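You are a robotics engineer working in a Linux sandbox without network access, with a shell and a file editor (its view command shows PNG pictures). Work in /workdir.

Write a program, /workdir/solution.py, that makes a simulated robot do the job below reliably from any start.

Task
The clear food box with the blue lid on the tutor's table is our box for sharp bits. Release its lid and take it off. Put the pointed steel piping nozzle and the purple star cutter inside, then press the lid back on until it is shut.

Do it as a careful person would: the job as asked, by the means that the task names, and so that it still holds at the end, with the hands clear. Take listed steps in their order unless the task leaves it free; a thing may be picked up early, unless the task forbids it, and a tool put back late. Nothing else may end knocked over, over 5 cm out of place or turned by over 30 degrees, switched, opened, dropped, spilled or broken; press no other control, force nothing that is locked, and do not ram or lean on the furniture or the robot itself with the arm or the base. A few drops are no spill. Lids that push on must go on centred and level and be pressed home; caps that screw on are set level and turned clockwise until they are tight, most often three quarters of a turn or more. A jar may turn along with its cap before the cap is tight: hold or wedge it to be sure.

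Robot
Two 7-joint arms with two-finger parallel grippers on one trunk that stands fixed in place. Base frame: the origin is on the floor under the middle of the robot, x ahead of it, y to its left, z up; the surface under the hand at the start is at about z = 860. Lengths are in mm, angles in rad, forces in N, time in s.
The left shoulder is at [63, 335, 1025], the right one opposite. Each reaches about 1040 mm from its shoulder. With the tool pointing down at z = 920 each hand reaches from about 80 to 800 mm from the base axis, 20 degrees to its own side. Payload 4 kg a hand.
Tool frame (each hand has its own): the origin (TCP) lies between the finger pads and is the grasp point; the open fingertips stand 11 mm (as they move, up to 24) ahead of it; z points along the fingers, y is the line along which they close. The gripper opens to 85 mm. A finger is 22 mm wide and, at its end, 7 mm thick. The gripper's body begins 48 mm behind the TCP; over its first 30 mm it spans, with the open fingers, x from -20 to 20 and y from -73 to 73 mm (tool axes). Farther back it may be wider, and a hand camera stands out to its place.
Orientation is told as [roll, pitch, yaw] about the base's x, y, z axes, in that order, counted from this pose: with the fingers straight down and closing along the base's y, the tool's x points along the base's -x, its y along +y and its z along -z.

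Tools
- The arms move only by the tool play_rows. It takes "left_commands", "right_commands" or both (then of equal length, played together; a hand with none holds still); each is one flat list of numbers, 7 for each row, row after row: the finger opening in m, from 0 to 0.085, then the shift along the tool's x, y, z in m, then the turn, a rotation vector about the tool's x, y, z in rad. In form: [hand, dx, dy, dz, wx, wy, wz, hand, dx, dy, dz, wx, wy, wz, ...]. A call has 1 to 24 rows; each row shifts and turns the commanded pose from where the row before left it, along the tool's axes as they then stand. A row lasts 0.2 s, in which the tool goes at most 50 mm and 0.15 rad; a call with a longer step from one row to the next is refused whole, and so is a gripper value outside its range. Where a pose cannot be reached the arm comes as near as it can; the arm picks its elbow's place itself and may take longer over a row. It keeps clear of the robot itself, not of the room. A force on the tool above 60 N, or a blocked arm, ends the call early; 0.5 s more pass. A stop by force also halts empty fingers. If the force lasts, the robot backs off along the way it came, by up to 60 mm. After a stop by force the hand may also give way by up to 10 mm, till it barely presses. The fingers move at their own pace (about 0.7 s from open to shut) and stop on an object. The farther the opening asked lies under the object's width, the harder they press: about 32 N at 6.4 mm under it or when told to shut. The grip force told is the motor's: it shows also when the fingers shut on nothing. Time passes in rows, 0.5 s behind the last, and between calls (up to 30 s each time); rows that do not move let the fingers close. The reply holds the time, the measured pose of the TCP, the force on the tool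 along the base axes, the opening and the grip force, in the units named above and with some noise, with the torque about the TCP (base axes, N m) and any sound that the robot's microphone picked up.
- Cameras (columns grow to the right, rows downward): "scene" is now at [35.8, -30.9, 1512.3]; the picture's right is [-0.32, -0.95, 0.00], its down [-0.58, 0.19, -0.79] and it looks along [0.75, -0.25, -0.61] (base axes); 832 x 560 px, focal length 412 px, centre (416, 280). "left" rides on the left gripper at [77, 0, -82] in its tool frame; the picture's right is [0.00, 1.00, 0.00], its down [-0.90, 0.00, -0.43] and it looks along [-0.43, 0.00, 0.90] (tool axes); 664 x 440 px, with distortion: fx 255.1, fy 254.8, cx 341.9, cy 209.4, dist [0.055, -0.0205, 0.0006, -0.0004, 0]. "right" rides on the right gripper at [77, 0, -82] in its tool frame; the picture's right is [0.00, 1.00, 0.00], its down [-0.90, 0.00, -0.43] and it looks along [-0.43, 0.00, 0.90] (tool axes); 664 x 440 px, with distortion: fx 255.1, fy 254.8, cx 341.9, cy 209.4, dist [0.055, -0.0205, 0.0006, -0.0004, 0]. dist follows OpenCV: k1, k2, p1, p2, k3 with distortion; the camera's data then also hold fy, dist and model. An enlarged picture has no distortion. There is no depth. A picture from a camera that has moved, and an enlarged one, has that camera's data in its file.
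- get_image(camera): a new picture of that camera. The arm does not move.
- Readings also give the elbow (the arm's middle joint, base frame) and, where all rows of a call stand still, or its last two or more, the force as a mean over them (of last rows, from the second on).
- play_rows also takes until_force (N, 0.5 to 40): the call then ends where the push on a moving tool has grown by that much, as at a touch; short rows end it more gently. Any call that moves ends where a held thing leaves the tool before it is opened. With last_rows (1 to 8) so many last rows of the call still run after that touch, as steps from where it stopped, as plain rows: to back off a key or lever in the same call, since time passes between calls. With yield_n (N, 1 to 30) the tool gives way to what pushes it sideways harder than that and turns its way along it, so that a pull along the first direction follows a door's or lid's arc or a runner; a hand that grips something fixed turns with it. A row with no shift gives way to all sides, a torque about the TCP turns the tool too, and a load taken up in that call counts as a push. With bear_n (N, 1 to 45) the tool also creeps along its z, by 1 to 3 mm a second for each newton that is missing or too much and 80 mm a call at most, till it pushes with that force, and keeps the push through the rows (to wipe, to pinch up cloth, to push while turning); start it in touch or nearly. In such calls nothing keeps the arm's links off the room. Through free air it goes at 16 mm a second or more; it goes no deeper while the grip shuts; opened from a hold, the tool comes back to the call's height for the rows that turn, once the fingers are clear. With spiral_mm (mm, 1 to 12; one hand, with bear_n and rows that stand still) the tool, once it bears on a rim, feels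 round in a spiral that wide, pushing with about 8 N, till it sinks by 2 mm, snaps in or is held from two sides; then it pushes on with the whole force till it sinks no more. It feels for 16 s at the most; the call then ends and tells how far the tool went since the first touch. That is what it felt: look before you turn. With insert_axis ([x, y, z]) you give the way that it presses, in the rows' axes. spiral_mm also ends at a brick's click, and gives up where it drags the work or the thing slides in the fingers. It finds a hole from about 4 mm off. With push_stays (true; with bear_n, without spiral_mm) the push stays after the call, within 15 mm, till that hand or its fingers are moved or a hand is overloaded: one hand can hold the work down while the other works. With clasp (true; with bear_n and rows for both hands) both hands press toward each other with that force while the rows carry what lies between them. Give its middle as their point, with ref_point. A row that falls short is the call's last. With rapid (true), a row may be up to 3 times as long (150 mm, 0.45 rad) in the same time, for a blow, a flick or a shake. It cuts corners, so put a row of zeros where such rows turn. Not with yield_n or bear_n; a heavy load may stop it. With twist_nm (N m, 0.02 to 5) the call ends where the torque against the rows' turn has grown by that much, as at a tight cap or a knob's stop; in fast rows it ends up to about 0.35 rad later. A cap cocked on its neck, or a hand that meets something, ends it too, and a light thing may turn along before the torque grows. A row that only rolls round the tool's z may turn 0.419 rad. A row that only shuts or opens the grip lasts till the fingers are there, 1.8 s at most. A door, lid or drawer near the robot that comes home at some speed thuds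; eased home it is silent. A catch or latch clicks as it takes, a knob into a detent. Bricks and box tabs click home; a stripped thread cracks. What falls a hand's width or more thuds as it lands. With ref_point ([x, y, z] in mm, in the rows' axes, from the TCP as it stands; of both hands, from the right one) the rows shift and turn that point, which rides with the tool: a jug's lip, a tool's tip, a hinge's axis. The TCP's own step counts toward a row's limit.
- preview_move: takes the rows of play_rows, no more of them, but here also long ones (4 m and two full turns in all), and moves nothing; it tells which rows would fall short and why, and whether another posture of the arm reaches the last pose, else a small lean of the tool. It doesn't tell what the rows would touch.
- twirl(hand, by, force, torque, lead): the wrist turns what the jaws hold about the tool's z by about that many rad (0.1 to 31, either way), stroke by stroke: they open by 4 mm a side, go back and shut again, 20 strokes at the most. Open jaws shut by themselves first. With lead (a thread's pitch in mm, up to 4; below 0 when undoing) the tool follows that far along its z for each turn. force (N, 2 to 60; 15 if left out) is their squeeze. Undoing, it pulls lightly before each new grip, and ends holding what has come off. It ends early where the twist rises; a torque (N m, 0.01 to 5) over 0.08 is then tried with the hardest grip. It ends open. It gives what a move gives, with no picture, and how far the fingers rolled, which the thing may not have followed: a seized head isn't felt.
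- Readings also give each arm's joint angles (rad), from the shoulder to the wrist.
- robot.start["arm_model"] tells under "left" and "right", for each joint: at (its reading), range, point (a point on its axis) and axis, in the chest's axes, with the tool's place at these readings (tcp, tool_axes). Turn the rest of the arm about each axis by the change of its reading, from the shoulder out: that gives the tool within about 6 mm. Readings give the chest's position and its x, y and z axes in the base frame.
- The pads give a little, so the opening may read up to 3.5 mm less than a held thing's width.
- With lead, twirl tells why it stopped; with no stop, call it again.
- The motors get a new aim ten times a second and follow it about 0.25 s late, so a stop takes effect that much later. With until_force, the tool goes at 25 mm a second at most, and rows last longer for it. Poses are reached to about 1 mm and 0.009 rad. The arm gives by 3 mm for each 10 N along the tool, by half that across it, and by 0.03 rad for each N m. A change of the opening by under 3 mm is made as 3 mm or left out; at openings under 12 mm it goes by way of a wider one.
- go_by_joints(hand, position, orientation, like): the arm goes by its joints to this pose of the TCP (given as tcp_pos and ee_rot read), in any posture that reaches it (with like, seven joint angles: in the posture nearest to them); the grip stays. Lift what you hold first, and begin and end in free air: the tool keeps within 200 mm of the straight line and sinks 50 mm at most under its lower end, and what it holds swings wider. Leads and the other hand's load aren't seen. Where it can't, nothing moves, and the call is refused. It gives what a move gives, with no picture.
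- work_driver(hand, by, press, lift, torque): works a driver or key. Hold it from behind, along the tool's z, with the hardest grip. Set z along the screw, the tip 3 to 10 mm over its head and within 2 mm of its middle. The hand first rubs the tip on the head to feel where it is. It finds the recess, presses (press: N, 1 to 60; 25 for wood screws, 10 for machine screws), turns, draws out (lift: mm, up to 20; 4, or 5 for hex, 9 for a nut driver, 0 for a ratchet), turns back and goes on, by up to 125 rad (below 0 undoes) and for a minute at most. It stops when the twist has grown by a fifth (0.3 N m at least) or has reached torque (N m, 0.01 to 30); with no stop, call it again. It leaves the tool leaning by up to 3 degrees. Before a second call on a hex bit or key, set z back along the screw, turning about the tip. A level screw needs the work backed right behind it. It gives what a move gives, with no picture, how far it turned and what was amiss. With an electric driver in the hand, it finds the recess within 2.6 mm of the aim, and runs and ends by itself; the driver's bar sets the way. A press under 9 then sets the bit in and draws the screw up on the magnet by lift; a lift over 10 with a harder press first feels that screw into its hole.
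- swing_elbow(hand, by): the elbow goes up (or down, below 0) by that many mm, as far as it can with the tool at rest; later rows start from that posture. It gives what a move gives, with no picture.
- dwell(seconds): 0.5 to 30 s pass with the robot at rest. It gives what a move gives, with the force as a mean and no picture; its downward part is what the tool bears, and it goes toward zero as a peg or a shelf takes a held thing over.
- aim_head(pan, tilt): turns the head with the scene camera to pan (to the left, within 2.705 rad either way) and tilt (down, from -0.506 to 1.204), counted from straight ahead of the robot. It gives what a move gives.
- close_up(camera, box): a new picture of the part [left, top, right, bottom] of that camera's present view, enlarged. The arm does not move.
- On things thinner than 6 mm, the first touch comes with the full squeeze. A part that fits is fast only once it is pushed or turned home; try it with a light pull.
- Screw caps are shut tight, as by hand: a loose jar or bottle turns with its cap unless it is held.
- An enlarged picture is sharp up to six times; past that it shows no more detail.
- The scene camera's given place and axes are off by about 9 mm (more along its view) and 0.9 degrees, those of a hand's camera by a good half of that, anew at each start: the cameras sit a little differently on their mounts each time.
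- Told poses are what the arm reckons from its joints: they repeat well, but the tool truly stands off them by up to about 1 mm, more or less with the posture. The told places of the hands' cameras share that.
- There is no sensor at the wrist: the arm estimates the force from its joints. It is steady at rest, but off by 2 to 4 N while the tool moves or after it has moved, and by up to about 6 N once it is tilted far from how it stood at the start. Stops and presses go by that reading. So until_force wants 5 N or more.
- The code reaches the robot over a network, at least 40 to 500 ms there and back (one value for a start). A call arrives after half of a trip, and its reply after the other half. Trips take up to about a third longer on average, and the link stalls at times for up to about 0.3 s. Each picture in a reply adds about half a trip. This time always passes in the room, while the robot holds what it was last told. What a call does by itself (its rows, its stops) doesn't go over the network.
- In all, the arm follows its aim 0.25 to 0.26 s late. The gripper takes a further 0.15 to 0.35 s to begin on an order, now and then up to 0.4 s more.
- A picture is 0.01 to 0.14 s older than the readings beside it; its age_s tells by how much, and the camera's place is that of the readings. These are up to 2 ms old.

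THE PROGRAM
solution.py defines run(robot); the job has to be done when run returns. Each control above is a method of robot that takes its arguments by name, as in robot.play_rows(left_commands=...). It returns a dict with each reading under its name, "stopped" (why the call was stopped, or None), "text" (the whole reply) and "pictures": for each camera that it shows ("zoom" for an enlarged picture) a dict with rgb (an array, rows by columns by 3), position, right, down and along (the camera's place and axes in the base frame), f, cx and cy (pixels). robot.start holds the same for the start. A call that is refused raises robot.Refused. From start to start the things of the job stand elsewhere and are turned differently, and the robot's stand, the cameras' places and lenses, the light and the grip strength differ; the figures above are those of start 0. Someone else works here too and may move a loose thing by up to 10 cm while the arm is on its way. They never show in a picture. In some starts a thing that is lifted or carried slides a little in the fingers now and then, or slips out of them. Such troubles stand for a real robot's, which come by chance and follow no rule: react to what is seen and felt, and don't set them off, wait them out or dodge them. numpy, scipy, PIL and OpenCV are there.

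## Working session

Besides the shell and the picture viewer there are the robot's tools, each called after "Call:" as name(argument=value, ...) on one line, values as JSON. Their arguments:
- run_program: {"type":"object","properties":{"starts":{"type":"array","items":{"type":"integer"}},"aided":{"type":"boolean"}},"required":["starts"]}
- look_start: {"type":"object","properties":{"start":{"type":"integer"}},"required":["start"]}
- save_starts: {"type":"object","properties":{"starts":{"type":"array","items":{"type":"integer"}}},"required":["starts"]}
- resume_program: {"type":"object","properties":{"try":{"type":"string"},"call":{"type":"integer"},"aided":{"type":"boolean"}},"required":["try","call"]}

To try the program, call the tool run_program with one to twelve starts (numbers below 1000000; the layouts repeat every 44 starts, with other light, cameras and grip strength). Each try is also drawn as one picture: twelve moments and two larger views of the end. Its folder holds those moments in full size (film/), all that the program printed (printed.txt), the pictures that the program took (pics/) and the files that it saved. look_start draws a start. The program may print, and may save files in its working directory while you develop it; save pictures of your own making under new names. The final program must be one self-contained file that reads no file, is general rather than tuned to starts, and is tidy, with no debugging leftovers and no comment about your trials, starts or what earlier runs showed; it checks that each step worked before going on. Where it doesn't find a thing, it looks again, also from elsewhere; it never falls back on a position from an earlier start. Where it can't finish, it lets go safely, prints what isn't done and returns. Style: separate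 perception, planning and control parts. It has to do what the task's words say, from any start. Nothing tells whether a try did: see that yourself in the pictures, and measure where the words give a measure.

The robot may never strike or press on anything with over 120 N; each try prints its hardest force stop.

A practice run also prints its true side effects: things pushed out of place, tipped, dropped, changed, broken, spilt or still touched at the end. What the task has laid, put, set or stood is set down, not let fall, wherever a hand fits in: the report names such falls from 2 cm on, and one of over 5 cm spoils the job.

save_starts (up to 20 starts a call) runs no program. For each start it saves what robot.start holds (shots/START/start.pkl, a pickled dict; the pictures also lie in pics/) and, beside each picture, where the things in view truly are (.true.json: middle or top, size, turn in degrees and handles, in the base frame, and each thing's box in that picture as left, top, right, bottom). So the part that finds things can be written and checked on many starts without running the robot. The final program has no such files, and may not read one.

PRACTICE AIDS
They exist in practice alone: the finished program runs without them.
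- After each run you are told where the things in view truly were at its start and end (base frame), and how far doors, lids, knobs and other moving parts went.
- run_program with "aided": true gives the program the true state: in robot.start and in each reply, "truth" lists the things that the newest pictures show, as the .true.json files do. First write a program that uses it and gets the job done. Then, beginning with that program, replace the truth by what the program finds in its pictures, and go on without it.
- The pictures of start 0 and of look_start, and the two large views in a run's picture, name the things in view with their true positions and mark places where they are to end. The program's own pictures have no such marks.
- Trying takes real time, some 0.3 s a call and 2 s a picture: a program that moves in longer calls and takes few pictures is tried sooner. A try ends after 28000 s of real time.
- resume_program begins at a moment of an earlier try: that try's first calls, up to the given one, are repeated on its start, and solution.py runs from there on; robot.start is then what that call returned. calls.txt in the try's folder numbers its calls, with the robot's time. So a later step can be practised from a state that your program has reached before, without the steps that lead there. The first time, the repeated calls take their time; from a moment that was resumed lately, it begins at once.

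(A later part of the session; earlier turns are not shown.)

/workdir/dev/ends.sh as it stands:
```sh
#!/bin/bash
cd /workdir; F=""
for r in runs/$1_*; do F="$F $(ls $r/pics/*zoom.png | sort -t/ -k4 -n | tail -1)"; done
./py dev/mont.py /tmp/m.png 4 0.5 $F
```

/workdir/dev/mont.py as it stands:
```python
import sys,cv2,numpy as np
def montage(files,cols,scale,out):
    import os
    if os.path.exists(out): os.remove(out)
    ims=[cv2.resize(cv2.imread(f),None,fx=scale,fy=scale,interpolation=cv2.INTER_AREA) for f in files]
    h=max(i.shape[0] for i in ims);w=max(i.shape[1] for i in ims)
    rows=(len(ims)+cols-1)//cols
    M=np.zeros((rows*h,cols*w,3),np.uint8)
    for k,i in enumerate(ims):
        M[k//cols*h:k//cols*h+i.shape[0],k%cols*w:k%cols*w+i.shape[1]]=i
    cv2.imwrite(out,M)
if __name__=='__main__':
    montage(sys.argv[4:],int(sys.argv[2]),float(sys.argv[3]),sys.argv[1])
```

View /tmp/m.png

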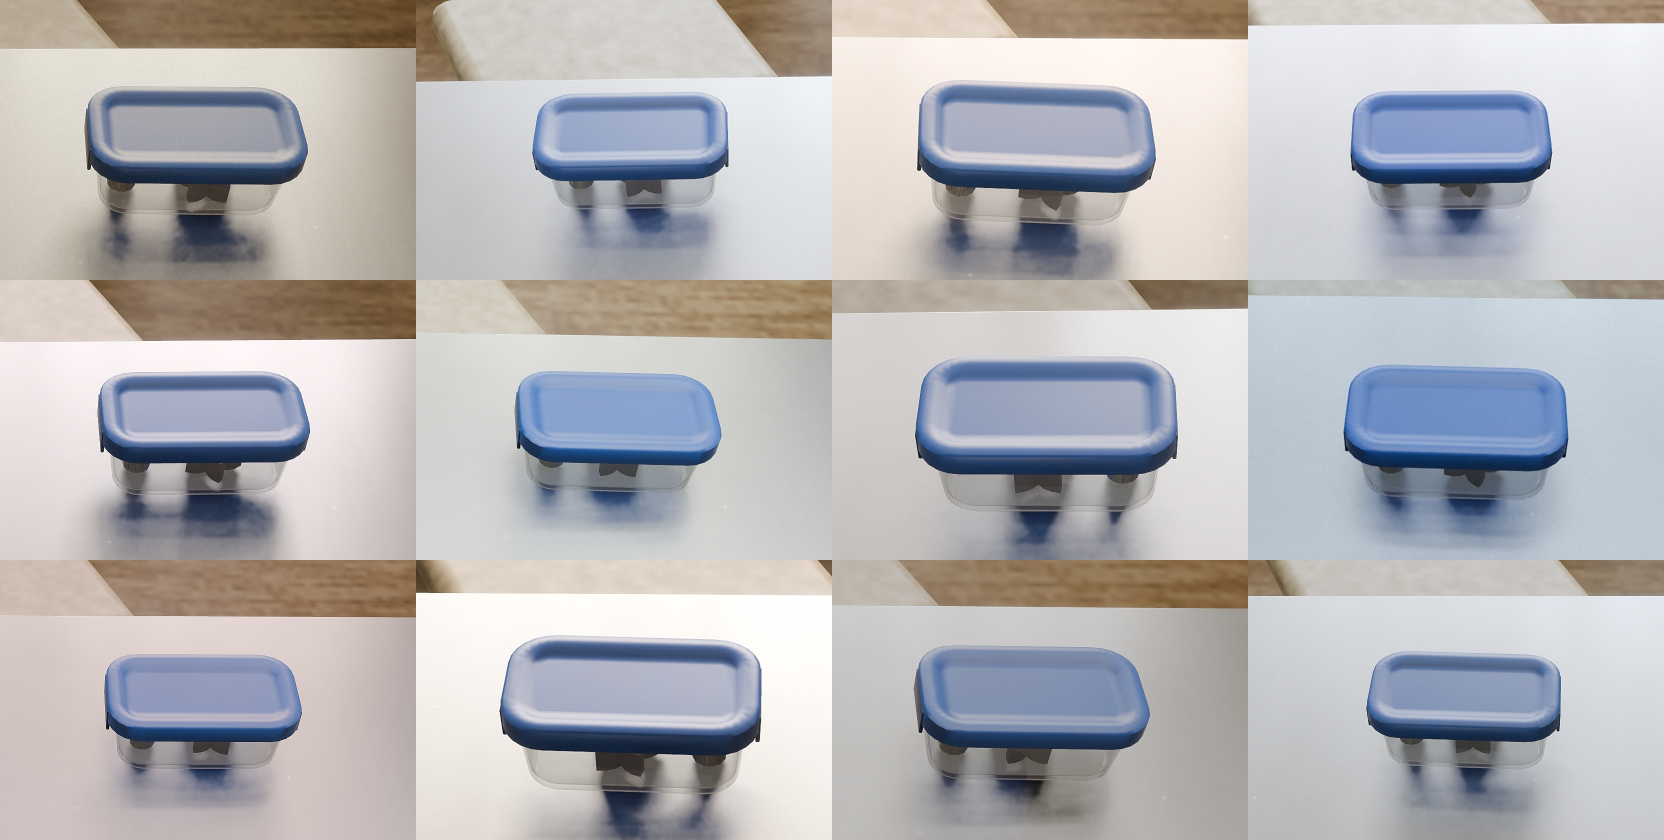

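Call:
run_program(starts=[10000,10001,10002,10003,10004,10005,10006,10007,10008,10009,10010,10011])

```text
start 10000: the program ran to its end; ended at 381 s after 196 calls; force stops 0; side effects: none; picture: runs/093_start10000/film.png
truly, at the start (base frame, mm): food box middle [630.0, -172.0, 890.0], turned 90.0 degrees; used piping nozzle middle [722.0, -109.0, 881.0], turned -58.0 degrees; star cookie cutter middle [519.0, -235.0, 870.0], turned -143.0 degrees; right tutor socket switch middle [272.0, 77.0, 931.0], turned to -7.0 degrees (shut -7.0, open 7.0); left tutor socket switch middle [272.0, 33.0, 931.0], turned to -7.0 degrees (shut -7.0, open 7.0); plain cookie middle [410.0, -322.0, 864.0], turned 90.0 degrees; lid middle [630.0, -172.0, 919.0], turned 90.0 degrees
truly, at the end (base frame, mm): food box middle [640.0, -167.0, 890.0], turned 91.0 degrees; used piping nozzle middle [640.0, -117.0, 885.0], turned 13.0 degrees; star cookie cutter middle [639.0, -186.0, 874.0], turned -143.0 degrees; two-tier marbled cake middle [525.0, 435.0, 991.0], turned 90.0 degrees; plain cookie middle [410.0, -322.0, 864.0], turned 90.0 degrees
truly, parts that move: right tutor socket switch turns from -7 (shut) to 7 (open) degrees: -7 at the start, -7 to -7 on the way, -7 at the end; left tutor socket switch turns from -7 (shut) to 7 (open) degrees: -7 at the start, -7 to -7 on the way, -7 at the end
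Done: both sharp bits are in the shut box.

start 10001: the program ran to its end; ended at 368 s after 200 calls; force stops 0; side effects: none; picture: runs/093_start10001/film.png
truly, at the start (base frame, mm): food box middle [711.0, -20.0, 890.0], turned 90.0 degrees; used piping nozzle middle [549.0, 226.0, 881.0], turned -112.0 degrees; star cookie cutter middle [663.0, -217.0, 870.0], turned 150.0 degrees; right tutor socket switch middle [272.0, 77.0, 931.0], turned to -7.0 degrees (shut -7.0, open 7.0); left tutor socket switch middle [272.0, 33.0, 931.0], turned to -7.0 degrees (shut -7.0, open 7.0); plain cookie middle [491.0, -170.0, 864.0], turned 90.0 degrees; two-tier marbled cake middle [525.0, 435.0, 991.0], turned 90.0 degrees; lid middle [711.0, -20.0, 919.0], turned 90.0 degrees
truly, at the end (base frame, mm): food box middle [720.0, -18.0, 890.0], turned 90.0 degrees; used piping nozzle middle [722.0, 22.0, 885.0], turned -113.0 degrees; star cookie cutter middle [720.0, -32.0, 874.0], turned -174.0 degrees; two-tier marbled cake middle [525.0, 435.0, 991.0], turned 90.0 degrees
truly, parts that move: right tutor socket switch turns from -7 (shut) to 7 (open) degrees: -7 at the start, -7 to -7 on the way, -7 at the end; left tutor socket switch turns from -7 (shut) to 7 (open) degrees: -7 at the start, -7 to -7 on the way, -7 at the end
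Done: both sharp bits are in the shut box.

start 10002: the program ran to its end; ended at 341 s after 203 calls; force stops 0; side effects: none; picture: runs/093_start10002/film.png
truly, at the start (base frame, mm): food box middle [680.0, 99.0, 890.0], turned 90.0 degrees; used piping nozzle middle [543.0, 186.0, 881.0], turned 160.0 degrees; star cookie cutter middle [419.0, -213.0, 870.0], turned -121.0 degrees; plain cookie middle [460.0, -51.0, 864.0], turned 90.0 degrees; left tutor socket switch middle [322.0, 183.0, 931.0], turned to -7.0 degrees (shut -7.0, open 7.0); right tutor socket switch middle [322.0, 227.0, 931.0], turned to -7.0 degrees (shut -7.0, open 7.0); lid middle [680.0, 99.0, 919.0], turned 90.0 degrees
truly, at the end (base frame, mm): food box middle [688.0, 101.0, 890.0], turned 89.0 degrees; used piping nozzle middle [688.0, 150.0, 885.0], turned 168.0 degrees; star cookie cutter middle [689.0, 82.0, 874.0], turned -108.0 degrees; two-tier marbled cake middle [575.0, 585.0, 991.0], turned 90.0 degrees
truly, parts that move: left tutor socket switch turns from -7 (shut) to 7 (open) degrees: -7 at the start, -7 to -7 on the way, -7 at the end; right tutor socket switch turns from -7 (shut) to 7 (open) degrees: -7 at the start, -7 to -7 on the way, -7 at the end
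Done: both sharp bits are in the shut box.

start 10003: the program ran to its end; ended at 333 s after 211 calls; force stops 0; side effects: none; picture: runs/093_start10003/film.png
truly, at the start (base frame, mm): food box middle [630.0, -115.0, 890.0], turned 90.0 degrees; used piping nozzle middle [752.0, 193.0, 881.0], turned 97.0 degrees; star cookie cutter middle [528.0, -417.0, 870.0], turned 120.0 degrees; right tutor socket switch middle [272.0, 77.0, 931.0], turned to -7.0 degrees (shut -7.0, open 7.0); left tutor socket switch middle [272.0, 33.0, 931.0], turned to -7.0 degrees (shut -7.0, open 7.0); plain cookie middle [410.0, -265.0, 864.0], turned 90.0 degrees; two-tier marbled cake middle [525.0, 435.0, 991.0], turned 90.0 degrees; lid middle [630.0, -115.0, 919.0], turned 90.0 degrees
truly, at the end (base frame, mm): food box middle [639.0, -112.0, 890.0], turned 89.0 degrees; used piping nozzle middle [639.0, -66.0, 885.0], turned 98.0 degrees; star cookie cutter middle [641.0, -127.0, 874.0], turned 123.0 degrees; two-tier marbled cake middle [525.0, 435.0, 991.0], turned 90.0 degrees
truly, parts that move: right tutor socket switch turns from -7 (shut) to 7 (open) degrees: -7 at the start, -7 to -7 on the way, -7 at the end; left tutor socket switch turns from -7 (shut) to 7 (open) degrees: -7 at the start, -7 to -7 on the way, -7 at the end
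Done: both sharp bits are in the shut box.

start 10004: the program ran to its end; ended at 351 s after 210 calls; force stops 0; side effects: none; picture: runs/093_start10004/film.png
truly, at the start (base frame, mm): food box middle [785.0, -20.0, 890.0], turned 90.0 degrees; used piping nozzle middle [559.0, 144.0, 881.0], turned 26.0 degrees; star cookie cutter middle [689.0, -104.0, 870.0], turned -150.0 degrees; left tutor socket switch middle [272.0, 33.0, 931.0], turned to -7.0 degrees (shut -7.0, open 7.0); right tutor socket switch middle [272.0, 77.0, 931.0], turned to -7.0 degrees (shut -7.0, open 7.0); plain cookie middle [565.0, -170.0, 864.0], turned 90.0 degrees; two-tier marbled cake middle [525.0, 435.0, 991.0], turned 90.0 degrees
truly, at the end (base frame, mm): food box middle [795.0, -14.0, 890.0], turned 91.0 degrees; used piping nozzle middle [793.0, -56.0, 885.0], turned 26.0 degrees; star cookie cutter middle [794.0, -2.0, 874.0], turned -172.0 degrees; two-tier marbled cake middle [525.0, 435.0, 991.0], turned 90.0 degrees
truly, parts that move: left tutor socket switch turns from -7 (shut) to 7 (open) degrees: -7 at the start, -7 to -7 on the way, -7 at the end; right tutor socket switch turns from -7 (shut) to 7 (open) degrees: -7 at the start, -7 to -7 on the way, -7 at the end
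Done: both sharp bits are in the shut box.

start 10005: the program ran to its end; ended at 383 s after 212 calls; force stops 0; side effects: none; picture: runs/093_start10005/film.png
truly, at the start (base frame, mm): food box middle [783.0, 30.0, 890.0], turned 90.0 degrees; used piping nozzle middle [680.0, 71.0, 881.0], turned 89.0 degrees; star cookie cutter middle [633.0, -337.0, 870.0], turned -26.0 degrees; right tutor socket switch middle [272.0, 127.0, 931.0], turned to -7.0 degrees (shut -7.0, open 7.0); left tutor socket switch middle [272.0, 83.0, 931.0], turned to -7.0 degrees (shut -7.0, open 7.0); plain cookie middle [563.0, -120.0, 864.0], turned 90.0 degrees
truly, at the end (base frame, mm): food box middle [796.0, 33.0, 890.0], turned 89.0 degrees; used piping nozzle middle [796.0, 79.0, 885.0], turned 67.0 degrees; star cookie cutter middle [793.0, 10.0, 874.0], turned 17.0 degrees; two-tier marbled cake middle [525.0, 485.0, 991.0], turned 90.0 degrees
truly, parts that move: right tutor socket switch turns from -7 (shut) to 7 (open) degrees: -7 at the start, -7 to -7 on the way, -7 at the end; left tutor socket switch turns from -7 (shut) to 7 (open) degrees: -7 at the start, -7 to -7 on the way, -7 at the end
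Done: both sharp bits are in the shut box.

start 10006: the program ran to its end; ended at 369 s after 198 calls; force stops 0; side effects: none; picture: runs/093_start10006/film.png
truly, at the start (base frame, mm): food box middle [691.0, -70.0, 890.0], turned 90.0 degrees; used piping nozzle middle [643.0, 198.0, 881.0], turned -157.0 degrees; star cookie cutter middle [746.0, -251.0, 870.0], turned 58.0 degrees; right tutor socket switch middle [272.0, 27.0, 931.0], turned to -7.0 degrees (shut -7.0, open 7.0); left tutor socket switch middle [272.0, -17.0, 931.0], turned to -7.0 degrees (shut -7.0, open 7.0); plain cookie middle [471.0, -220.0, 864.0], turned 90.0 degrees; two-tier marbled cake middle [525.0, 385.0, 991.0], turned 90.0 degrees; lid middle [691.0, -70.0, 919.0], turned 90.0 degrees
truly, at the end (base frame, mm): food box middle [705.0, -64.0, 890.0], turned 89.0 degrees; used piping nozzle middle [708.0, -21.0, 885.0], turned -159.0 degrees; star cookie cutter middle [704.0, -83.0, 874.0], turned 31.0 degrees; two-tier marbled cake middle [525.0, 385.0, 991.0], turned 90.0 degrees
truly, parts that move: right tutor socket switch turns from -7 (shut) to 7 (open) degrees: -7 at the start, -7 to -7 on the way, -7 at the end; left tutor socket switch turns from -7 (shut) to 7 (open) degrees: -7 at the start, -7 to -7 on the way, -7 at the end
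Done: both sharp bits are in the shut box.

start 10007: the program ran to its end; ended at 352 s after 216 calls; force stops 0; side effects: none; picture: runs/093_start10007/film.png
truly, at the start (base frame, mm): food box middle [680.0, -155.0, 890.0], turned 90.0 degrees; used piping nozzle middle [607.0, -187.0, 881.0], turned 174.0 degrees; star cookie cutter middle [541.0, -115.0, 870.0], turned -29.0 degrees; right tutor socket switch middle [322.0, 127.0, 931.0], turned to -7.0 degrees (shut -7.0, open 7.0); left tutor socket switch middle [322.0, 83.0, 931.0], turned to -7.0 degrees (shut -7.0, open 7.0); plain cookie middle [460.0, -305.0, 864.0], turned 90.0 degrees; lid middle [680.0, -155.0, 919.0], turned 90.0 degrees; two-tier marbled cake middle [575.0, 485.0, 991.0], turned 90.0 degrees
truly, at the end (base frame, mm): food box middle [743.0, -109.0, 890.0], turned 89.0 degrees; used piping nozzle middle [743.0, -148.0, 885.0], turned 172.0 degrees; star cookie cutter middle [745.0, -99.0, 874.0], turned -117.0 degrees; two-tier marbled cake middle [575.0, 485.0, 991.0], turned 90.0 degrees
truly, parts that move: right tutor socket switch turns from -7 (shut) to 7 (open) degrees: -7 at the start, -7 to -7 on the way, -7 at the end; left tutor socket switch turns from -7 (shut) to 7 (open) degrees: -7 at the start, -7 to -7 on the way, -7 at the end
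Trouble: the right hand lost what it held.
Done: both sharp bits are in the shut box.

start 10008: the program ran to its end; ended at 390 s after 224 calls; force stops 0; side effects: none; picture: runs/093_start10008/film.png
truly, at the start (base frame, mm): food box middle [628.0, -20.0, 890.0], turned 90.0 degrees; used piping nozzle middle [472.0, -6.0, 881.0], turned 147.0 degrees; star cookie cutter middle [706.0, -222.0, 870.0], turned -162.0 degrees; plain cookie middle [408.0, -170.0, 864.0], turned 90.0 degrees; right tutor socket switch middle [322.0, 77.0, 931.0], turned to -7.0 degrees (shut -7.0, open 7.0); left tutor socket switch middle [322.0, 33.0, 931.0], turned to -7.0 degrees (shut -7.0, open 7.0); lid middle [628.0, -20.0, 919.0], turned 90.0 degrees; two-tier marbled cake middle [575.0, 435.0, 991.0], turned 90.0 degrees
truly, at the end (base frame, mm): food box middle [639.0, -13.0, 890.0], turned 89.0 degrees; used piping nozzle middle [637.0, -68.0, 885.0], turned 136.0 degrees; star cookie cutter middle [638.0, -6.0, 874.0], turned -144.0 degrees; two-tier marbled cake middle [575.0, 435.0, 991.0], turned 90.0 degrees
truly, parts that move: right tutor socket switch turns from -7 (shut) to 7 (open) degrees: -7 at the start, -7 to -7 on the way, -7 at the end; left tutor socket switch turns from -7 (shut) to 7 (open) degrees: -7 at the start, -7 to -7 on the way, -7 at the end
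Done: both sharp bits are in the shut box.

start 10009: the program ran to its end; ended at 346 s after 205 calls; force stops 0; side effects: none; picture: runs/093_start10009/film.png
truly, at the start (base frame, mm): food box middle [630.0, -132.0, 890.0], turned 90.0 degrees; used piping nozzle middle [446.0, -94.0, 881.0], turned -98.0 degrees; star cookie cutter middle [742.0, -339.0, 870.0], turned -89.0 degrees; right tutor socket switch middle [272.0, 77.0, 931.0], turned to -7.0 degrees (shut -7.0, open 7.0); left tutor socket switch middle [272.0, 33.0, 931.0], turned to -7.0 degrees (shut -7.0, open 7.0); lid middle [630.0, -132.0, 919.0], turned 90.0 degrees; plain cookie middle [410.0, -282.0, 864.0], turned 90.0 degrees; two-tier marbled cake middle [525.0, 435.0, 991.0], turned 90.0 degrees
truly, at the end (base frame, mm): food box middle [643.0, -124.0, 890.0], turned 90.0 degrees; used piping nozzle middle [645.0, -72.0, 885.0], turned -104.0 degrees; star cookie cutter middle [644.0, -134.0, 874.0], turned -72.0 degrees; two-tier marbled cake middle [525.0, 435.0, 991.0], turned 90.0 degrees
truly, parts that move: right tutor socket switch turns from -7 (shut) to 7 (open) degrees: -7 at the start, -7 to -7 on the way, -7 at the end; left tutor socket switch turns from -7 (shut) to 7 (open) degrees: -7 at the start, -7 to -7 on the way, -7 at the end
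Done: both sharp bits are in the shut box.

start 10010: the program ran to its end; ended at 358 s after 218 calls; force stops 0; side effects: none; picture: runs/093_start10010/film.png
truly, at the start (base frame, mm): food box middle [578.0, 30.0, 890.0], turned 90.0 degrees; used piping nozzle middle [670.0, 297.0, 881.0], turned -29.0 degrees; star cookie cutter middle [355.0, -286.0, 870.0], turned 18.0 degrees; right tutor socket switch middle [272.0, 127.0, 931.0], turned to -7.0 degrees (shut -7.0, open 7.0); left tutor socket switch middle [272.0, 83.0, 931.0], turned to -7.0 degrees (shut -7.0, open 7.0); plain cookie middle [358.0, -120.0, 864.0], turned 90.0 degrees; lid middle [578.0, 30.0, 919.0], turned 90.0 degrees; two-tier marbled cake middle [525.0, 485.0, 991.0], turned 90.0 degrees
truly, at the end (base frame, mm): food box middle [590.0, 37.0, 890.0], turned 89.0 degrees; used piping nozzle middle [588.0, -16.0, 885.0], turned -6.0 degrees; star cookie cutter middle [593.0, 52.0, 874.0], turned -2.0 degrees; two-tier marbled cake middle [525.0, 485.0, 991.0], turned 90.0 degrees
truly, parts that move: right tutor socket switch turns from -7 (shut) to 7 (open) degrees: -7 at the start, -7 to -7 on the way, -7 at the end; left tutor socket switch turns from -7 (shut) to 7 (open) degrees: -7 at the start, -7 to -7 on the way, -7 at the end
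Trouble: the right hand lost what it held.
Done: both sharp bits are in the shut box.

start 10011: the program ran to its end; ended at 346 s after 207 calls; force stops 0; side effects: none; picture: runs/093_start10011/film.png
truly, at the start (base frame, mm): food box middle [630.0, -192.0, 890.0], turned 90.0 degrees; used piping nozzle middle [630.0, 155.0, 881.0], turned 149.0 degrees; star cookie cutter middle [598.0, -426.0, 870.0], turned 63.0 degrees; left tutor socket switch middle [272.0, 33.0, 931.0], turned to -7.0 degrees (shut -7.0, open 7.0); right tutor socket switch middle [272.0, 77.0, 931.0], turned to -7.0 degrees (shut -7.0, open 7.0); plain cookie middle [410.0, -342.0, 864.0], turned 90.0 degrees; lid middle [630.0, -192.0, 919.0], turned 90.0 degrees
truly, at the end (base frame, mm): food box middle [640.0, -188.0, 890.0], turned 87.0 degrees; used piping nozzle middle [641.0, -136.0, 885.0], turned 174.0 degrees; star cookie cutter middle [644.0, -202.0, 874.0], turned 64.0 degrees; two-tier marbled cake middle [525.0, 435.0, 991.0], turned 90.0 degrees; plain cookie middle [410.0, -342.0, 864.0], turned 90.0 degrees
truly, parts that move: left tutor socket switch turns from -7 (shut) to 7 (open) degrees: -7 at the start, -7 to -7 on the way, -7 at the end; right tutor socket switch turns from -7 (shut) to 7 (open) degrees: -7 at the start, -7 to -7 on the way, -7 at the end
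Done: both sharp bits are in the shut box.
```

```bash
cd /workdir && dev/ends.sh 093; grep -n ">>\|PRINT\| = *box\| = *lid" runs/093_start10007/log.txt | cut -c1-130 | head -70
```

```text
5:  18.7 >> survey #6
7:  18.7  =  lid scene (680.3 -148.1 911.0 y90.7 t0.0)  truth None
36:  70.3 >> survey #38
38:  70.3  =  lid scene (679.9 -154.4 911.0 y90.1 t0.0)  truth None
42:  70.3 >> open_box #42
46:  79.9  =  lid right (680.2 -152.4 911.0 y90.1 t0.0)  truth None
49:  82.0  =  lid right (679.8 -153.1 911.0 y89.9 t0.0)  truth None
59:  97.7  =  lid left (680.6 -153.3 911.0 y89.9 t0.0)  truth None
73: 120.4 >> lay_lid_down left #70
85: 148.1 >> survey #81
87: 148.1  =  lid scene (670.8 61.1 870.0 y-69.9 t0.0)  truth None
89: 148.1  =  box scene (680.6 -153.3 860.0 y89.9 t0.0)  truth None
93: 148.1 >> put_in nozzle #87
107: 174.0  =  box right (732.4 -118.1 860.0 y87.9 t0.0)  truth None
111: 180.0  =  box right (733.3 -119.9 860.0 y88.8 t0.0)  truth None
112: 180.0 >> set_down nozzle #105
121: 195.1  =  box right (733.6 -120.4 860.0 y88.8 t0.0)  truth None
124: 200.4 >> survey #116
126: 200.4  =  lid scene (670.9 61.2 870.0 y-69.8 t0.0)  truth None
128: 200.4  =  box scene (733.6 -120.4 860.0 y88.8 t0.0)  truth None
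131: 200.4 >> put_in star #121
145: 221.7 PRINT Trouble: the right hand lost what it held.
146: 221.7 >> let_go #133
148: 225.3 >> survey #134
150: 225.3  =  lid scene (670.9 61.1 870.0 y-69.8 t0.0)  truth None
152: 225.3  =  box scene (733.6 -120.4 860.0 y88.8 t0.0)  truth None
155: 225.3 >> put_in star #139
170: 248.8  =  box right (733.3 -120.2 860.0 y88.8 t0.0)  truth None
171: 248.8 >> set_down star #153
179: 263.1  =  box right (732.7 -113.6 860.0 y88.8 t0.0)  truth None
183: 268.4 >> survey #163
185: 268.4  =  lid scene (670.9 61.1 870.0 y-69.9 t0.0)  truth None
187: 268.4  =  box scene (732.7 -113.6 860.0 y88.8 t0.0)  truth None
188: 268.4 >> put_lid_on #167
194: 278.6  =  box left (733.0 -112.9 860.0 y88.8 t0.0)  truth None
195: 278.6 >> take_lid #172
200: 286.3  =  lid left (675.3 60.4 870.0 y-69.8 t0.0)  truth None
211: 301.5 >> hook_lid #186
218: 310.0 >> seat_lid left #192
229: 329.7 >> survey #202
231: 329.7  =  lid scene (741.7 -108.3 911.6 y-91.0 t0.4)  truth None
232: 329.7 >> press_lid #204
237: 335.3  =  lid right (742.3 -108.7 911.9 y-91.5 t0.5)  truth None
244: 350.8 >> survey #214
246: 350.8  =  lid scene (742.3 -108.7 911.9 y-91.5 t0.5)  truth None
247: 350.8 PRINT Done: both sharp bits are in the shut box.
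```

View /tmp/m.png

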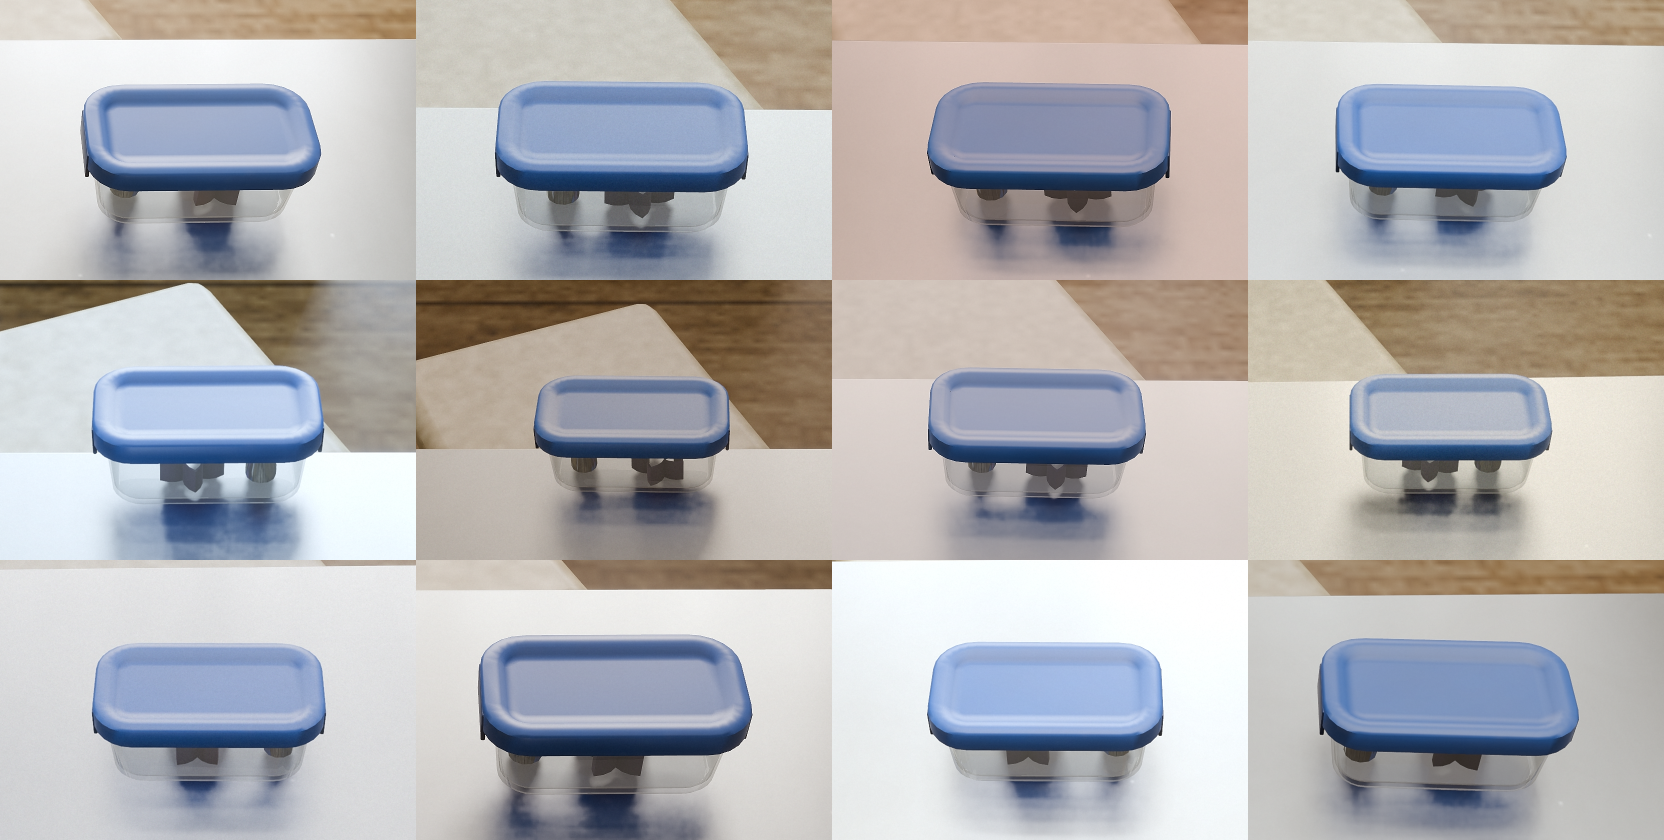

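Call:
run_program(starts=[11000,11001,11002,11003,11004,11005,11006,11007,11008,11009,11010,11011])

```text
start 11000: the program ran to its end; ended at 377 s after 224 calls; force stops 0; side effects: none; picture: runs/094_start11000/film.png
truly, at the start (base frame, mm): food box middle [680.0, -15.0, 890.0], turned 90.0 degrees; used piping nozzle middle [594.0, 120.0, 881.0], turned 166.0 degrees; star cookie cutter middle [698.0, -157.0, 870.0], turned -133.0 degrees; right tutor socket switch middle [322.0, 27.0, 931.0], turned to -7.0 degrees (shut -7.0, open 7.0); left tutor socket switch middle [322.0, -17.0, 931.0], turned to -7.0 degrees (shut -7.0, open 7.0); plain cookie middle [460.0, -165.0, 864.0], turned 90.0 degrees; lid middle [680.0, -15.0, 919.0], turned 90.0 degrees; two-tier marbled cake middle [575.0, 385.0, 991.0], turned 90.0 degrees
truly, at the end (base frame, mm): food box middle [693.0, -12.0, 890.0], turned 91.0 degrees; used piping nozzle middle [694.0, 34.0, 885.0], turned 165.0 degrees; star cookie cutter middle [693.0, -28.0, 874.0], turned -101.0 degrees; two-tier marbled cake middle [575.0, 385.0, 991.0], turned 90.0 degrees
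truly, parts that move: right tutor socket switch turns from -7 (shut) to 7 (open) degrees: -7 at the start, -7 to -7 on the way, -7 at the end; left tutor socket switch turns from -7 (shut) to 7 (open) degrees: -7 at the start, -7 to -7 on the way, -7 at the end
Done: both sharp bits are in the shut box.

start 11001: the program ran to its end; ended at 413 s after 202 calls; force stops 0; side effects: none; picture: runs/094_start11001/film.png
truly, at the start (base frame, mm): food box middle [680.0, 37.0, 890.0], turned 90.0 degrees; used piping nozzle middle [814.0, 152.0, 881.0], turned -56.0 degrees; star cookie cutter middle [599.0, -276.0, 870.0], turned 150.0 degrees; right tutor socket switch middle [322.0, 77.0, 931.0], turned to -7.0 degrees (shut -7.0, open 7.0); left tutor socket switch middle [322.0, 33.0, 931.0], turned to -7.0 degrees (shut -7.0, open 7.0); plain cookie middle [460.0, -113.0, 864.0], turned 90.0 degrees; lid middle [680.0, 37.0, 919.0], turned 90.0 degrees; two-tier marbled cake middle [575.0, 435.0, 991.0], turned 90.0 degrees
truly, at the end (base frame, mm): food box middle [691.0, 41.0, 890.0], turned 87.0 degrees; used piping nozzle middle [688.0, -10.0, 885.0], turned -128.0 degrees; star cookie cutter middle [690.0, 48.0, 874.0], turned 134.0 degrees; two-tier marbled cake middle [575.0, 435.0, 991.0], turned 90.0 degrees
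truly, parts that move: right tutor socket switch turns from -7 (shut) to 7 (open) degrees: -7 at the start, -7 to -7 on the way, -7 at the end; left tutor socket switch turns from -7 (shut) to 7 (open) degrees: -7 at the start, -7 to -7 on the way, -7 at the end
Done: both sharp bits are in the shut box.

start 11002: the program ran to its end; ended at 407 s after 212 calls; force stops 0; side effects: none; picture: runs/094_start11002/film.png
truly, at the start (base frame, mm): food box middle [680.0, 108.0, 890.0], turned 90.0 degrees; used piping nozzle middle [580.0, 285.0, 881.0], turned 30.0 degrees; star cookie cutter middle [633.0, -286.0, 870.0], turned -44.0 degrees; right tutor socket switch middle [322.0, 127.0, 931.0], turned to -7.0 degrees (shut -7.0, open 7.0); left tutor socket switch middle [322.0, 83.0, 931.0], turned to -7.0 degrees (shut -7.0, open 7.0); plain cookie middle [460.0, -42.0, 864.0], turned 90.0 degrees; two-tier marbled cake middle [575.0, 485.0, 991.0], turned 90.0 degrees; lid middle [680.0, 108.0, 919.0], turned 90.0 degrees
truly, at the end (base frame, mm): food box middle [692.0, 114.0, 890.0], turned 90.0 degrees; used piping nozzle middle [690.0, 164.0, 885.0], turned 5.0 degrees; star cookie cutter middle [694.0, 104.0, 874.0], turned -64.0 degrees; two-tier marbled cake middle [575.0, 485.0, 991.0], turned 90.0 degrees
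truly, parts that move: right tutor socket switch turns from -7 (shut) to 7 (open) degrees: -7 at the start, -7 to -7 on the way, -7 at the end; left tutor socket switch turns from -7 (shut) to 7 (open) degrees: -7 at the start, -7 to -7 on the way, -7 at the end; tutor mixer head turns from 0 (shut) to 45 (open) degrees: -0 at the start, -0 to -0 on the way, -0 at the end
Done: both sharp bits are in the shut box.

start 11003: the program ran to its end; ended at 328 s after 205 calls; force stops 0; side effects: none; picture: runs/094_start11003/film.png
truly, at the start (base frame, mm): food box middle [630.0, -152.0, 890.0], turned 90.0 degrees; used piping nozzle middle [665.0, 157.0, 881.0], turned 55.0 degrees; star cookie cutter middle [427.0, -219.0, 870.0], turned -2.0 degrees; right tutor socket switch middle [272.0, 127.0, 931.0], turned to -7.0 degrees (shut -7.0, open 7.0); left tutor socket switch middle [272.0, 83.0, 931.0], turned to -7.0 degrees (shut -7.0, open 7.0); plain cookie middle [410.0, -302.0, 864.0], turned 90.0 degrees; lid middle [630.0, -152.0, 919.0], turned 90.0 degrees; two-tier marbled cake middle [525.0, 485.0, 991.0], turned 90.0 degrees
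truly, at the end (base frame, mm): food box middle [641.0, -149.0, 890.0], turned 90.0 degrees; used piping nozzle middle [643.0, -100.0, 885.0], turned 108.0 degrees; star cookie cutter middle [644.0, -165.0, 874.0], turned 0.0 degrees; two-tier marbled cake middle [525.0, 485.0, 991.0], turned 90.0 degrees
truly, parts that move: right tutor socket switch turns from -7 (shut) to 7 (open) degrees: -7 at the start, -7 to -7 on the way, -7 at the end; left tutor socket switch turns from -7 (shut) to 7 (open) degrees: -7 at the start, -7 to -7 on the way, -7 at the end
Done: both sharp bits are in the shut box.

start 11004: the program ran to its end; ended at 358 s after 211 calls; force stops 0; side effects: none; picture: runs/094_start11004/film.png
truly, at the start (base frame, mm): food box middle [630.0, -243.0, 890.0], turned 90.0 degrees; used piping nozzle middle [757.0, -215.0, 881.0], turned 13.0 degrees; star cookie cutter middle [537.0, -394.0, 870.0], turned 17.0 degrees; right tutor socket switch middle [272.0, 27.0, 931.0], turned to -7.0 degrees (shut -7.0, open 7.0); left tutor socket switch middle [272.0, -17.0, 931.0], turned to -7.0 degrees (shut -7.0, open 7.0); plain cookie middle [410.0, -393.0, 864.0], turned 90.0 degrees; lid middle [630.0, -243.0, 919.0], turned 90.0 degrees; two-tier marbled cake middle [525.0, 385.0, 991.0], turned 90.0 degrees
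truly, at the end (base frame, mm): food box middle [639.0, -242.0, 890.0], turned 88.0 degrees; used piping nozzle middle [642.0, -192.0, 885.0], turned 61.0 degrees; star cookie cutter middle [641.0, -256.0, 874.0], turned 27.0 degrees; two-tier marbled cake middle [525.0, 385.0, 991.0], turned 90.0 degrees; plain cookie middle [410.0, -393.0, 864.0], turned 90.0 degrees
truly, parts that move: right tutor socket switch turns from -7 (shut) to 7 (open) degrees: -7 at the start, -7 to -7 on the way, -7 at the end; left tutor socket switch turns from -7 (shut) to 7 (open) degrees: -7 at the start, -7 to -7 on the way, -7 at the end
Trouble: the right hand lost what it held.
Done: both sharp bits are in the shut box.

start 11005: the program ran to its end; ended at 350 s after 203 calls; force stops 0; side effects: none; picture: runs/094_start11005/film.png
truly, at the start (base frame, mm): food box middle [711.0, -20.0, 890.0], turned 90.0 degrees; used piping nozzle middle [611.0, 54.0, 881.0], turned -143.0 degrees; star cookie cutter middle [654.0, -159.0, 870.0], turned 129.0 degrees; right tutor socket switch middle [322.0, 77.0, 931.0], turned to -7.0 degrees (shut -7.0, open 7.0); left tutor socket switch middle [322.0, 33.0, 931.0], turned to -7.0 degrees (shut -7.0, open 7.0); two-tier marbled cake middle [575.0, 435.0, 991.0], turned 90.0 degrees; plain cookie middle [491.0, -170.0, 864.0], turned 90.0 degrees; lid middle [711.0, -20.0, 919.0], turned 90.0 degrees
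truly, at the end (base frame, mm): food box middle [721.0, -15.0, 890.0], turned 90.0 degrees; used piping nozzle middle [720.0, -63.0, 885.0], turned -143.0 degrees; star cookie cutter middle [724.0, -3.0, 874.0], turned 151.0 degrees; two-tier marbled cake middle [575.0, 435.0, 991.0], turned 90.0 degrees
truly, parts that move: right tutor socket switch turns from -7 (shut) to 7 (open) degrees: -7 at the start, -7 to -7 on the way, -7 at the end; left tutor socket switch turns from -7 (shut) to 7 (open) degrees: -7 at the start, -7 to -7 on the way, -7 at the end
Done: both sharp bits are in the shut box.

start 11006: the program ran to its end; ended at 375 s after 199 calls; force stops 0; side effects: none; picture: runs/094_start11006/film.png
truly, at the start (base frame, mm): food box middle [630.0, 28.0, 890.0], turned 90.0 degrees; used piping nozzle middle [728.0, 204.0, 881.0], turned -17.0 degrees; star cookie cutter middle [472.0, -373.0, 870.0], turned -94.0 degrees; right tutor socket switch middle [272.0, 77.0, 931.0], turned to -7.0 degrees (shut -7.0, open 7.0); left tutor socket switch middle [272.0, 33.0, 931.0], turned to -7.0 degrees (shut -7.0, open 7.0); plain cookie middle [410.0, -122.0, 864.0], turned 90.0 degrees; lid middle [630.0, 28.0, 919.0], turned 90.0 degrees; two-tier marbled cake middle [525.0, 435.0, 991.0], turned 90.0 degrees
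truly, at the end (base frame, mm): food box middle [638.0, 34.0, 890.0], turned 88.0 degrees; used piping nozzle middle [636.0, -17.0, 885.0], turned -51.0 degrees; star cookie cutter middle [640.0, 40.0, 874.0], turned -74.0 degrees; two-tier marbled cake middle [525.0, 435.0, 991.0], turned 90.0 degrees
truly, parts that move: right tutor socket switch turns from -7 (shut) to 7 (open) degrees: -7 at the start, -7 to -7 on the way, -7 at the end; left tutor socket switch turns from -7 (shut) to 7 (open) degrees: -7 at the start, -7 to -7 on the way, -7 at the end
Done: both sharp bits are in the shut box.

start 11007: the program ran to its end; ended at 394 s after 240 calls; force stops 0; side effects: none; picture: runs/094_start11007/film.png
truly, at the start (base frame, mm): food box middle [663.0, 30.0, 890.0], turned 90.0 degrees; used piping nozzle middle [387.0, 168.0, 881.0], turned 98.0 degrees; star cookie cutter middle [554.0, -207.0, 870.0], turned -24.0 degrees; plain cookie middle [443.0, -120.0, 864.0], turned 90.0 degrees; right tutor socket switch middle [272.0, 127.0, 931.0], turned to -7.0 degrees (shut -7.0, open 7.0); left tutor socket switch middle [272.0, 83.0, 931.0], turned to -7.0 degrees (shut -7.0, open 7.0); two-tier marbled cake middle [525.0, 485.0, 991.0], turned 90.0 degrees; lid middle [663.0, 30.0, 919.0], turned 90.0 degrees
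truly, at the end (base frame, mm): food box middle [684.0, 40.0, 890.0], turned 90.0 degrees; used piping nozzle middle [682.0, -12.0, 885.0], turned 129.0 degrees; star cookie cutter middle [685.0, 47.0, 874.0], turned -5.0 degrees; two-tier marbled cake middle [525.0, 485.0, 991.0], turned 90.0 degrees
truly, parts that move: right tutor socket switch turns from -7 (shut) to 7 (open) degrees: -7 at the start, -7 to -7 on the way, -7 at the end; left tutor socket switch turns from -7 (shut) to 7 (open) degrees: -7 at the start, -7 to -7 on the way, -7 at the end
Trouble: the lid has not gone onto the box.
Done: both sharp bits are in the shut box.

start 11008: the program ran to its end; ended at 485 s after 248 calls; force stops 0; side effects: none; picture: runs/094_start11008/film.png
truly, at the start (base frame, mm): food box middle [680.0, 126.0, 890.0], turned 90.0 degrees; used piping nozzle middle [549.0, 104.0, 881.0], turned 86.0 degrees; star cookie cutter middle [606.0, -107.0, 870.0], turned 13.0 degrees; right tutor socket switch middle [322.0, 127.0, 931.0], turned to -7.0 degrees (shut -7.0, open 7.0); plain cookie middle [460.0, -24.0, 864.0], turned 90.0 degrees; left tutor socket switch middle [322.0, 83.0, 931.0], turned to -7.0 degrees (shut -7.0, open 7.0); lid middle [680.0, 126.0, 919.0], turned 90.0 degrees
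truly, at the end (base frame, mm): food box middle [691.0, 133.0, 890.0], turned 89.0 degrees; used piping nozzle middle [693.0, 183.0, 885.0], turned 95.0 degrees; star cookie cutter middle [692.0, 130.0, 874.0], turned 78.0 degrees; two-tier marbled cake middle [575.0, 485.0, 991.0], turned 90.0 degrees
truly, parts that move: right tutor socket switch turns from -7 (shut) to 7 (open) degrees: -7 at the start, -7 to -7 on the way, -7 at the end; left tutor socket switch turns from -7 (shut) to 7 (open) degrees: -7 at the start, -7 to -7 on the way, -7 at the end
Trouble: the left fingers shut to 0 mm instead of 52.
Done: both sharp bits are in the shut box.

start 11009: the program ran to its end; ended at 468 s after 229 calls; force stops 0; side effects: none; picture: runs/094_start11009/film.png
truly, at the start (base frame, mm): food box middle [665.0, -20.0, 890.0], turned 90.0 degrees; used piping nozzle middle [444.0, 133.0, 881.0], turned -32.0 degrees; star cookie cutter middle [520.0, -19.0, 870.0], turned 34.0 degrees; right tutor socket switch middle [272.0, 77.0, 931.0], turned to -7.0 degrees (shut -7.0, open 7.0); left tutor socket switch middle [272.0, 33.0, 931.0], turned to -7.0 degrees (shut -7.0, open 7.0); plain cookie middle [445.0, -170.0, 864.0], turned 90.0 degrees; lid middle [665.0, -20.0, 919.0], turned 90.0 degrees; two-tier marbled cake middle [525.0, 435.0, 991.0], turned 90.0 degrees
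truly, at the end (base frame, mm): food box middle [675.0, -12.0, 890.0], turned 90.0 degrees; used piping nozzle middle [677.0, 40.0, 885.0], turned -43.0 degrees; star cookie cutter middle [678.0, -19.0, 874.0], turned 9.0 degrees; two-tier marbled cake middle [525.0, 435.0, 991.0], turned 90.0 degrees
truly, parts that move: right tutor socket switch turns from -7 (shut) to 7 (open) degrees: -7 at the start, -7 to -7 on the way, -7 at the end; left tutor socket switch turns from -7 (shut) to 7 (open) degrees: -7 at the start, -7 to -7 on the way, -7 at the end
Trouble: the lid has slid in the fingers.
Done: both sharp bits are in the shut box.

start 11010: the program ran to its end; ended at 325 s after 196 calls; force stops 0; side effects: none; picture: runs/094_start11010/film.png
truly, at the start (base frame, mm): food box middle [630.0, 33.0, 890.0], turned 90.0 degrees; used piping nozzle middle [569.0, 175.0, 881.0], turned -37.0 degrees; star cookie cutter middle [590.0, -143.0, 870.0], turned 48.0 degrees; right tutor socket switch middle [272.0, 77.0, 931.0], turned to -7.0 degrees (shut -7.0, open 7.0); plain cookie middle [410.0, -117.0, 864.0], turned 90.0 degrees; left tutor socket switch middle [272.0, 33.0, 931.0], turned to -7.0 degrees (shut -7.0, open 7.0); lid middle [630.0, 33.0, 919.0], turned 90.0 degrees; two-tier marbled cake middle [525.0, 435.0, 991.0], turned 90.0 degrees
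truly, at the end (base frame, mm): food box middle [640.0, 40.0, 890.0], turned 89.0 degrees; used piping nozzle middle [640.0, 89.0, 885.0], turned -48.0 degrees; star cookie cutter middle [640.0, 34.0, 874.0], turned 72.0 degrees; two-tier marbled cake middle [525.0, 435.0, 991.0], turned 90.0 degrees
truly, parts that move: right tutor socket switch turns from -7 (shut) to 7 (open) degrees: -7 at the start, -7 to -7 on the way, -7 at the end; left tutor socket switch turns from -7 (shut) to 7 (open) degrees: -7 at the start, -7 to -7 on the way, -7 at the end
Done: both sharp bits are in the shut box.

start 11011: the program ran to its end; ended at 327 s after 199 calls; force stops 0; side effects: none; picture: runs/094_start11011/film.png
truly, at the start (base frame, mm): food box middle [680.0, 91.0, 890.0], turned 90.0 degrees; used piping nozzle middle [745.0, 285.0, 881.0], turned -177.0 degrees; star cookie cutter middle [774.0, -227.0, 870.0], turned 158.0 degrees; right tutor socket switch middle [322.0, 127.0, 931.0], turned to -7.0 degrees (shut -7.0, open 7.0); left tutor socket switch middle [322.0, 83.0, 931.0], turned to -7.0 degrees (shut -7.0, open 7.0); plain cookie middle [460.0, -59.0, 864.0], turned 90.0 degrees; lid middle [680.0, 91.0, 919.0], turned 90.0 degrees
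truly, at the end (base frame, mm): food box middle [693.0, 95.0, 890.0], turned 89.0 degrees; used piping nozzle middle [692.0, 45.0, 885.0], turned 151.0 degrees; star cookie cutter middle [697.0, 102.0, 874.0], turned 150.0 degrees; two-tier marbled cake middle [575.0, 485.0, 991.0], turned 90.0 degrees
truly, parts that move: right tutor socket switch turns from -7 (shut) to 7 (open) degrees: -7 at the start, -7 to -7 on the way, -7 at the end; left tutor socket switch turns from -7 (shut) to 7 (open) degrees: -7 at the start, -7 to -7 on the way, -7 at the end
Done: both sharp bits are in the shut box.
```

```bash
cd /workdir && cat build.sh && cat dev/ends.sh && ls runs | tail -15 && dev/ends.sh 094
```

```text
#!/bin/bash
cd /workdir
cat src/[a-z]_*.py > solution.py
[ "$1" = final ] || cat dev/debug.py "$@" >> solution.py
python -m py_compile solution.py
#!/bin/bash
cd /workdir; F=""
for r in runs/$1_*; do F="$F $(ls $r/pics/*zoom.png | sort -t/ -k4 -n | tail -1)"; done
./py dev/mont.py /tmp/m.png 4 0.5 $F
093_start10009
093_start10010
093_start10011
094_start11000
094_start11001
094_start11002
094_start11003
094_start11004
094_start11005
094_start11006
094_start11007
094_start11008
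094_start11009
094_start11010
094_start11011
```

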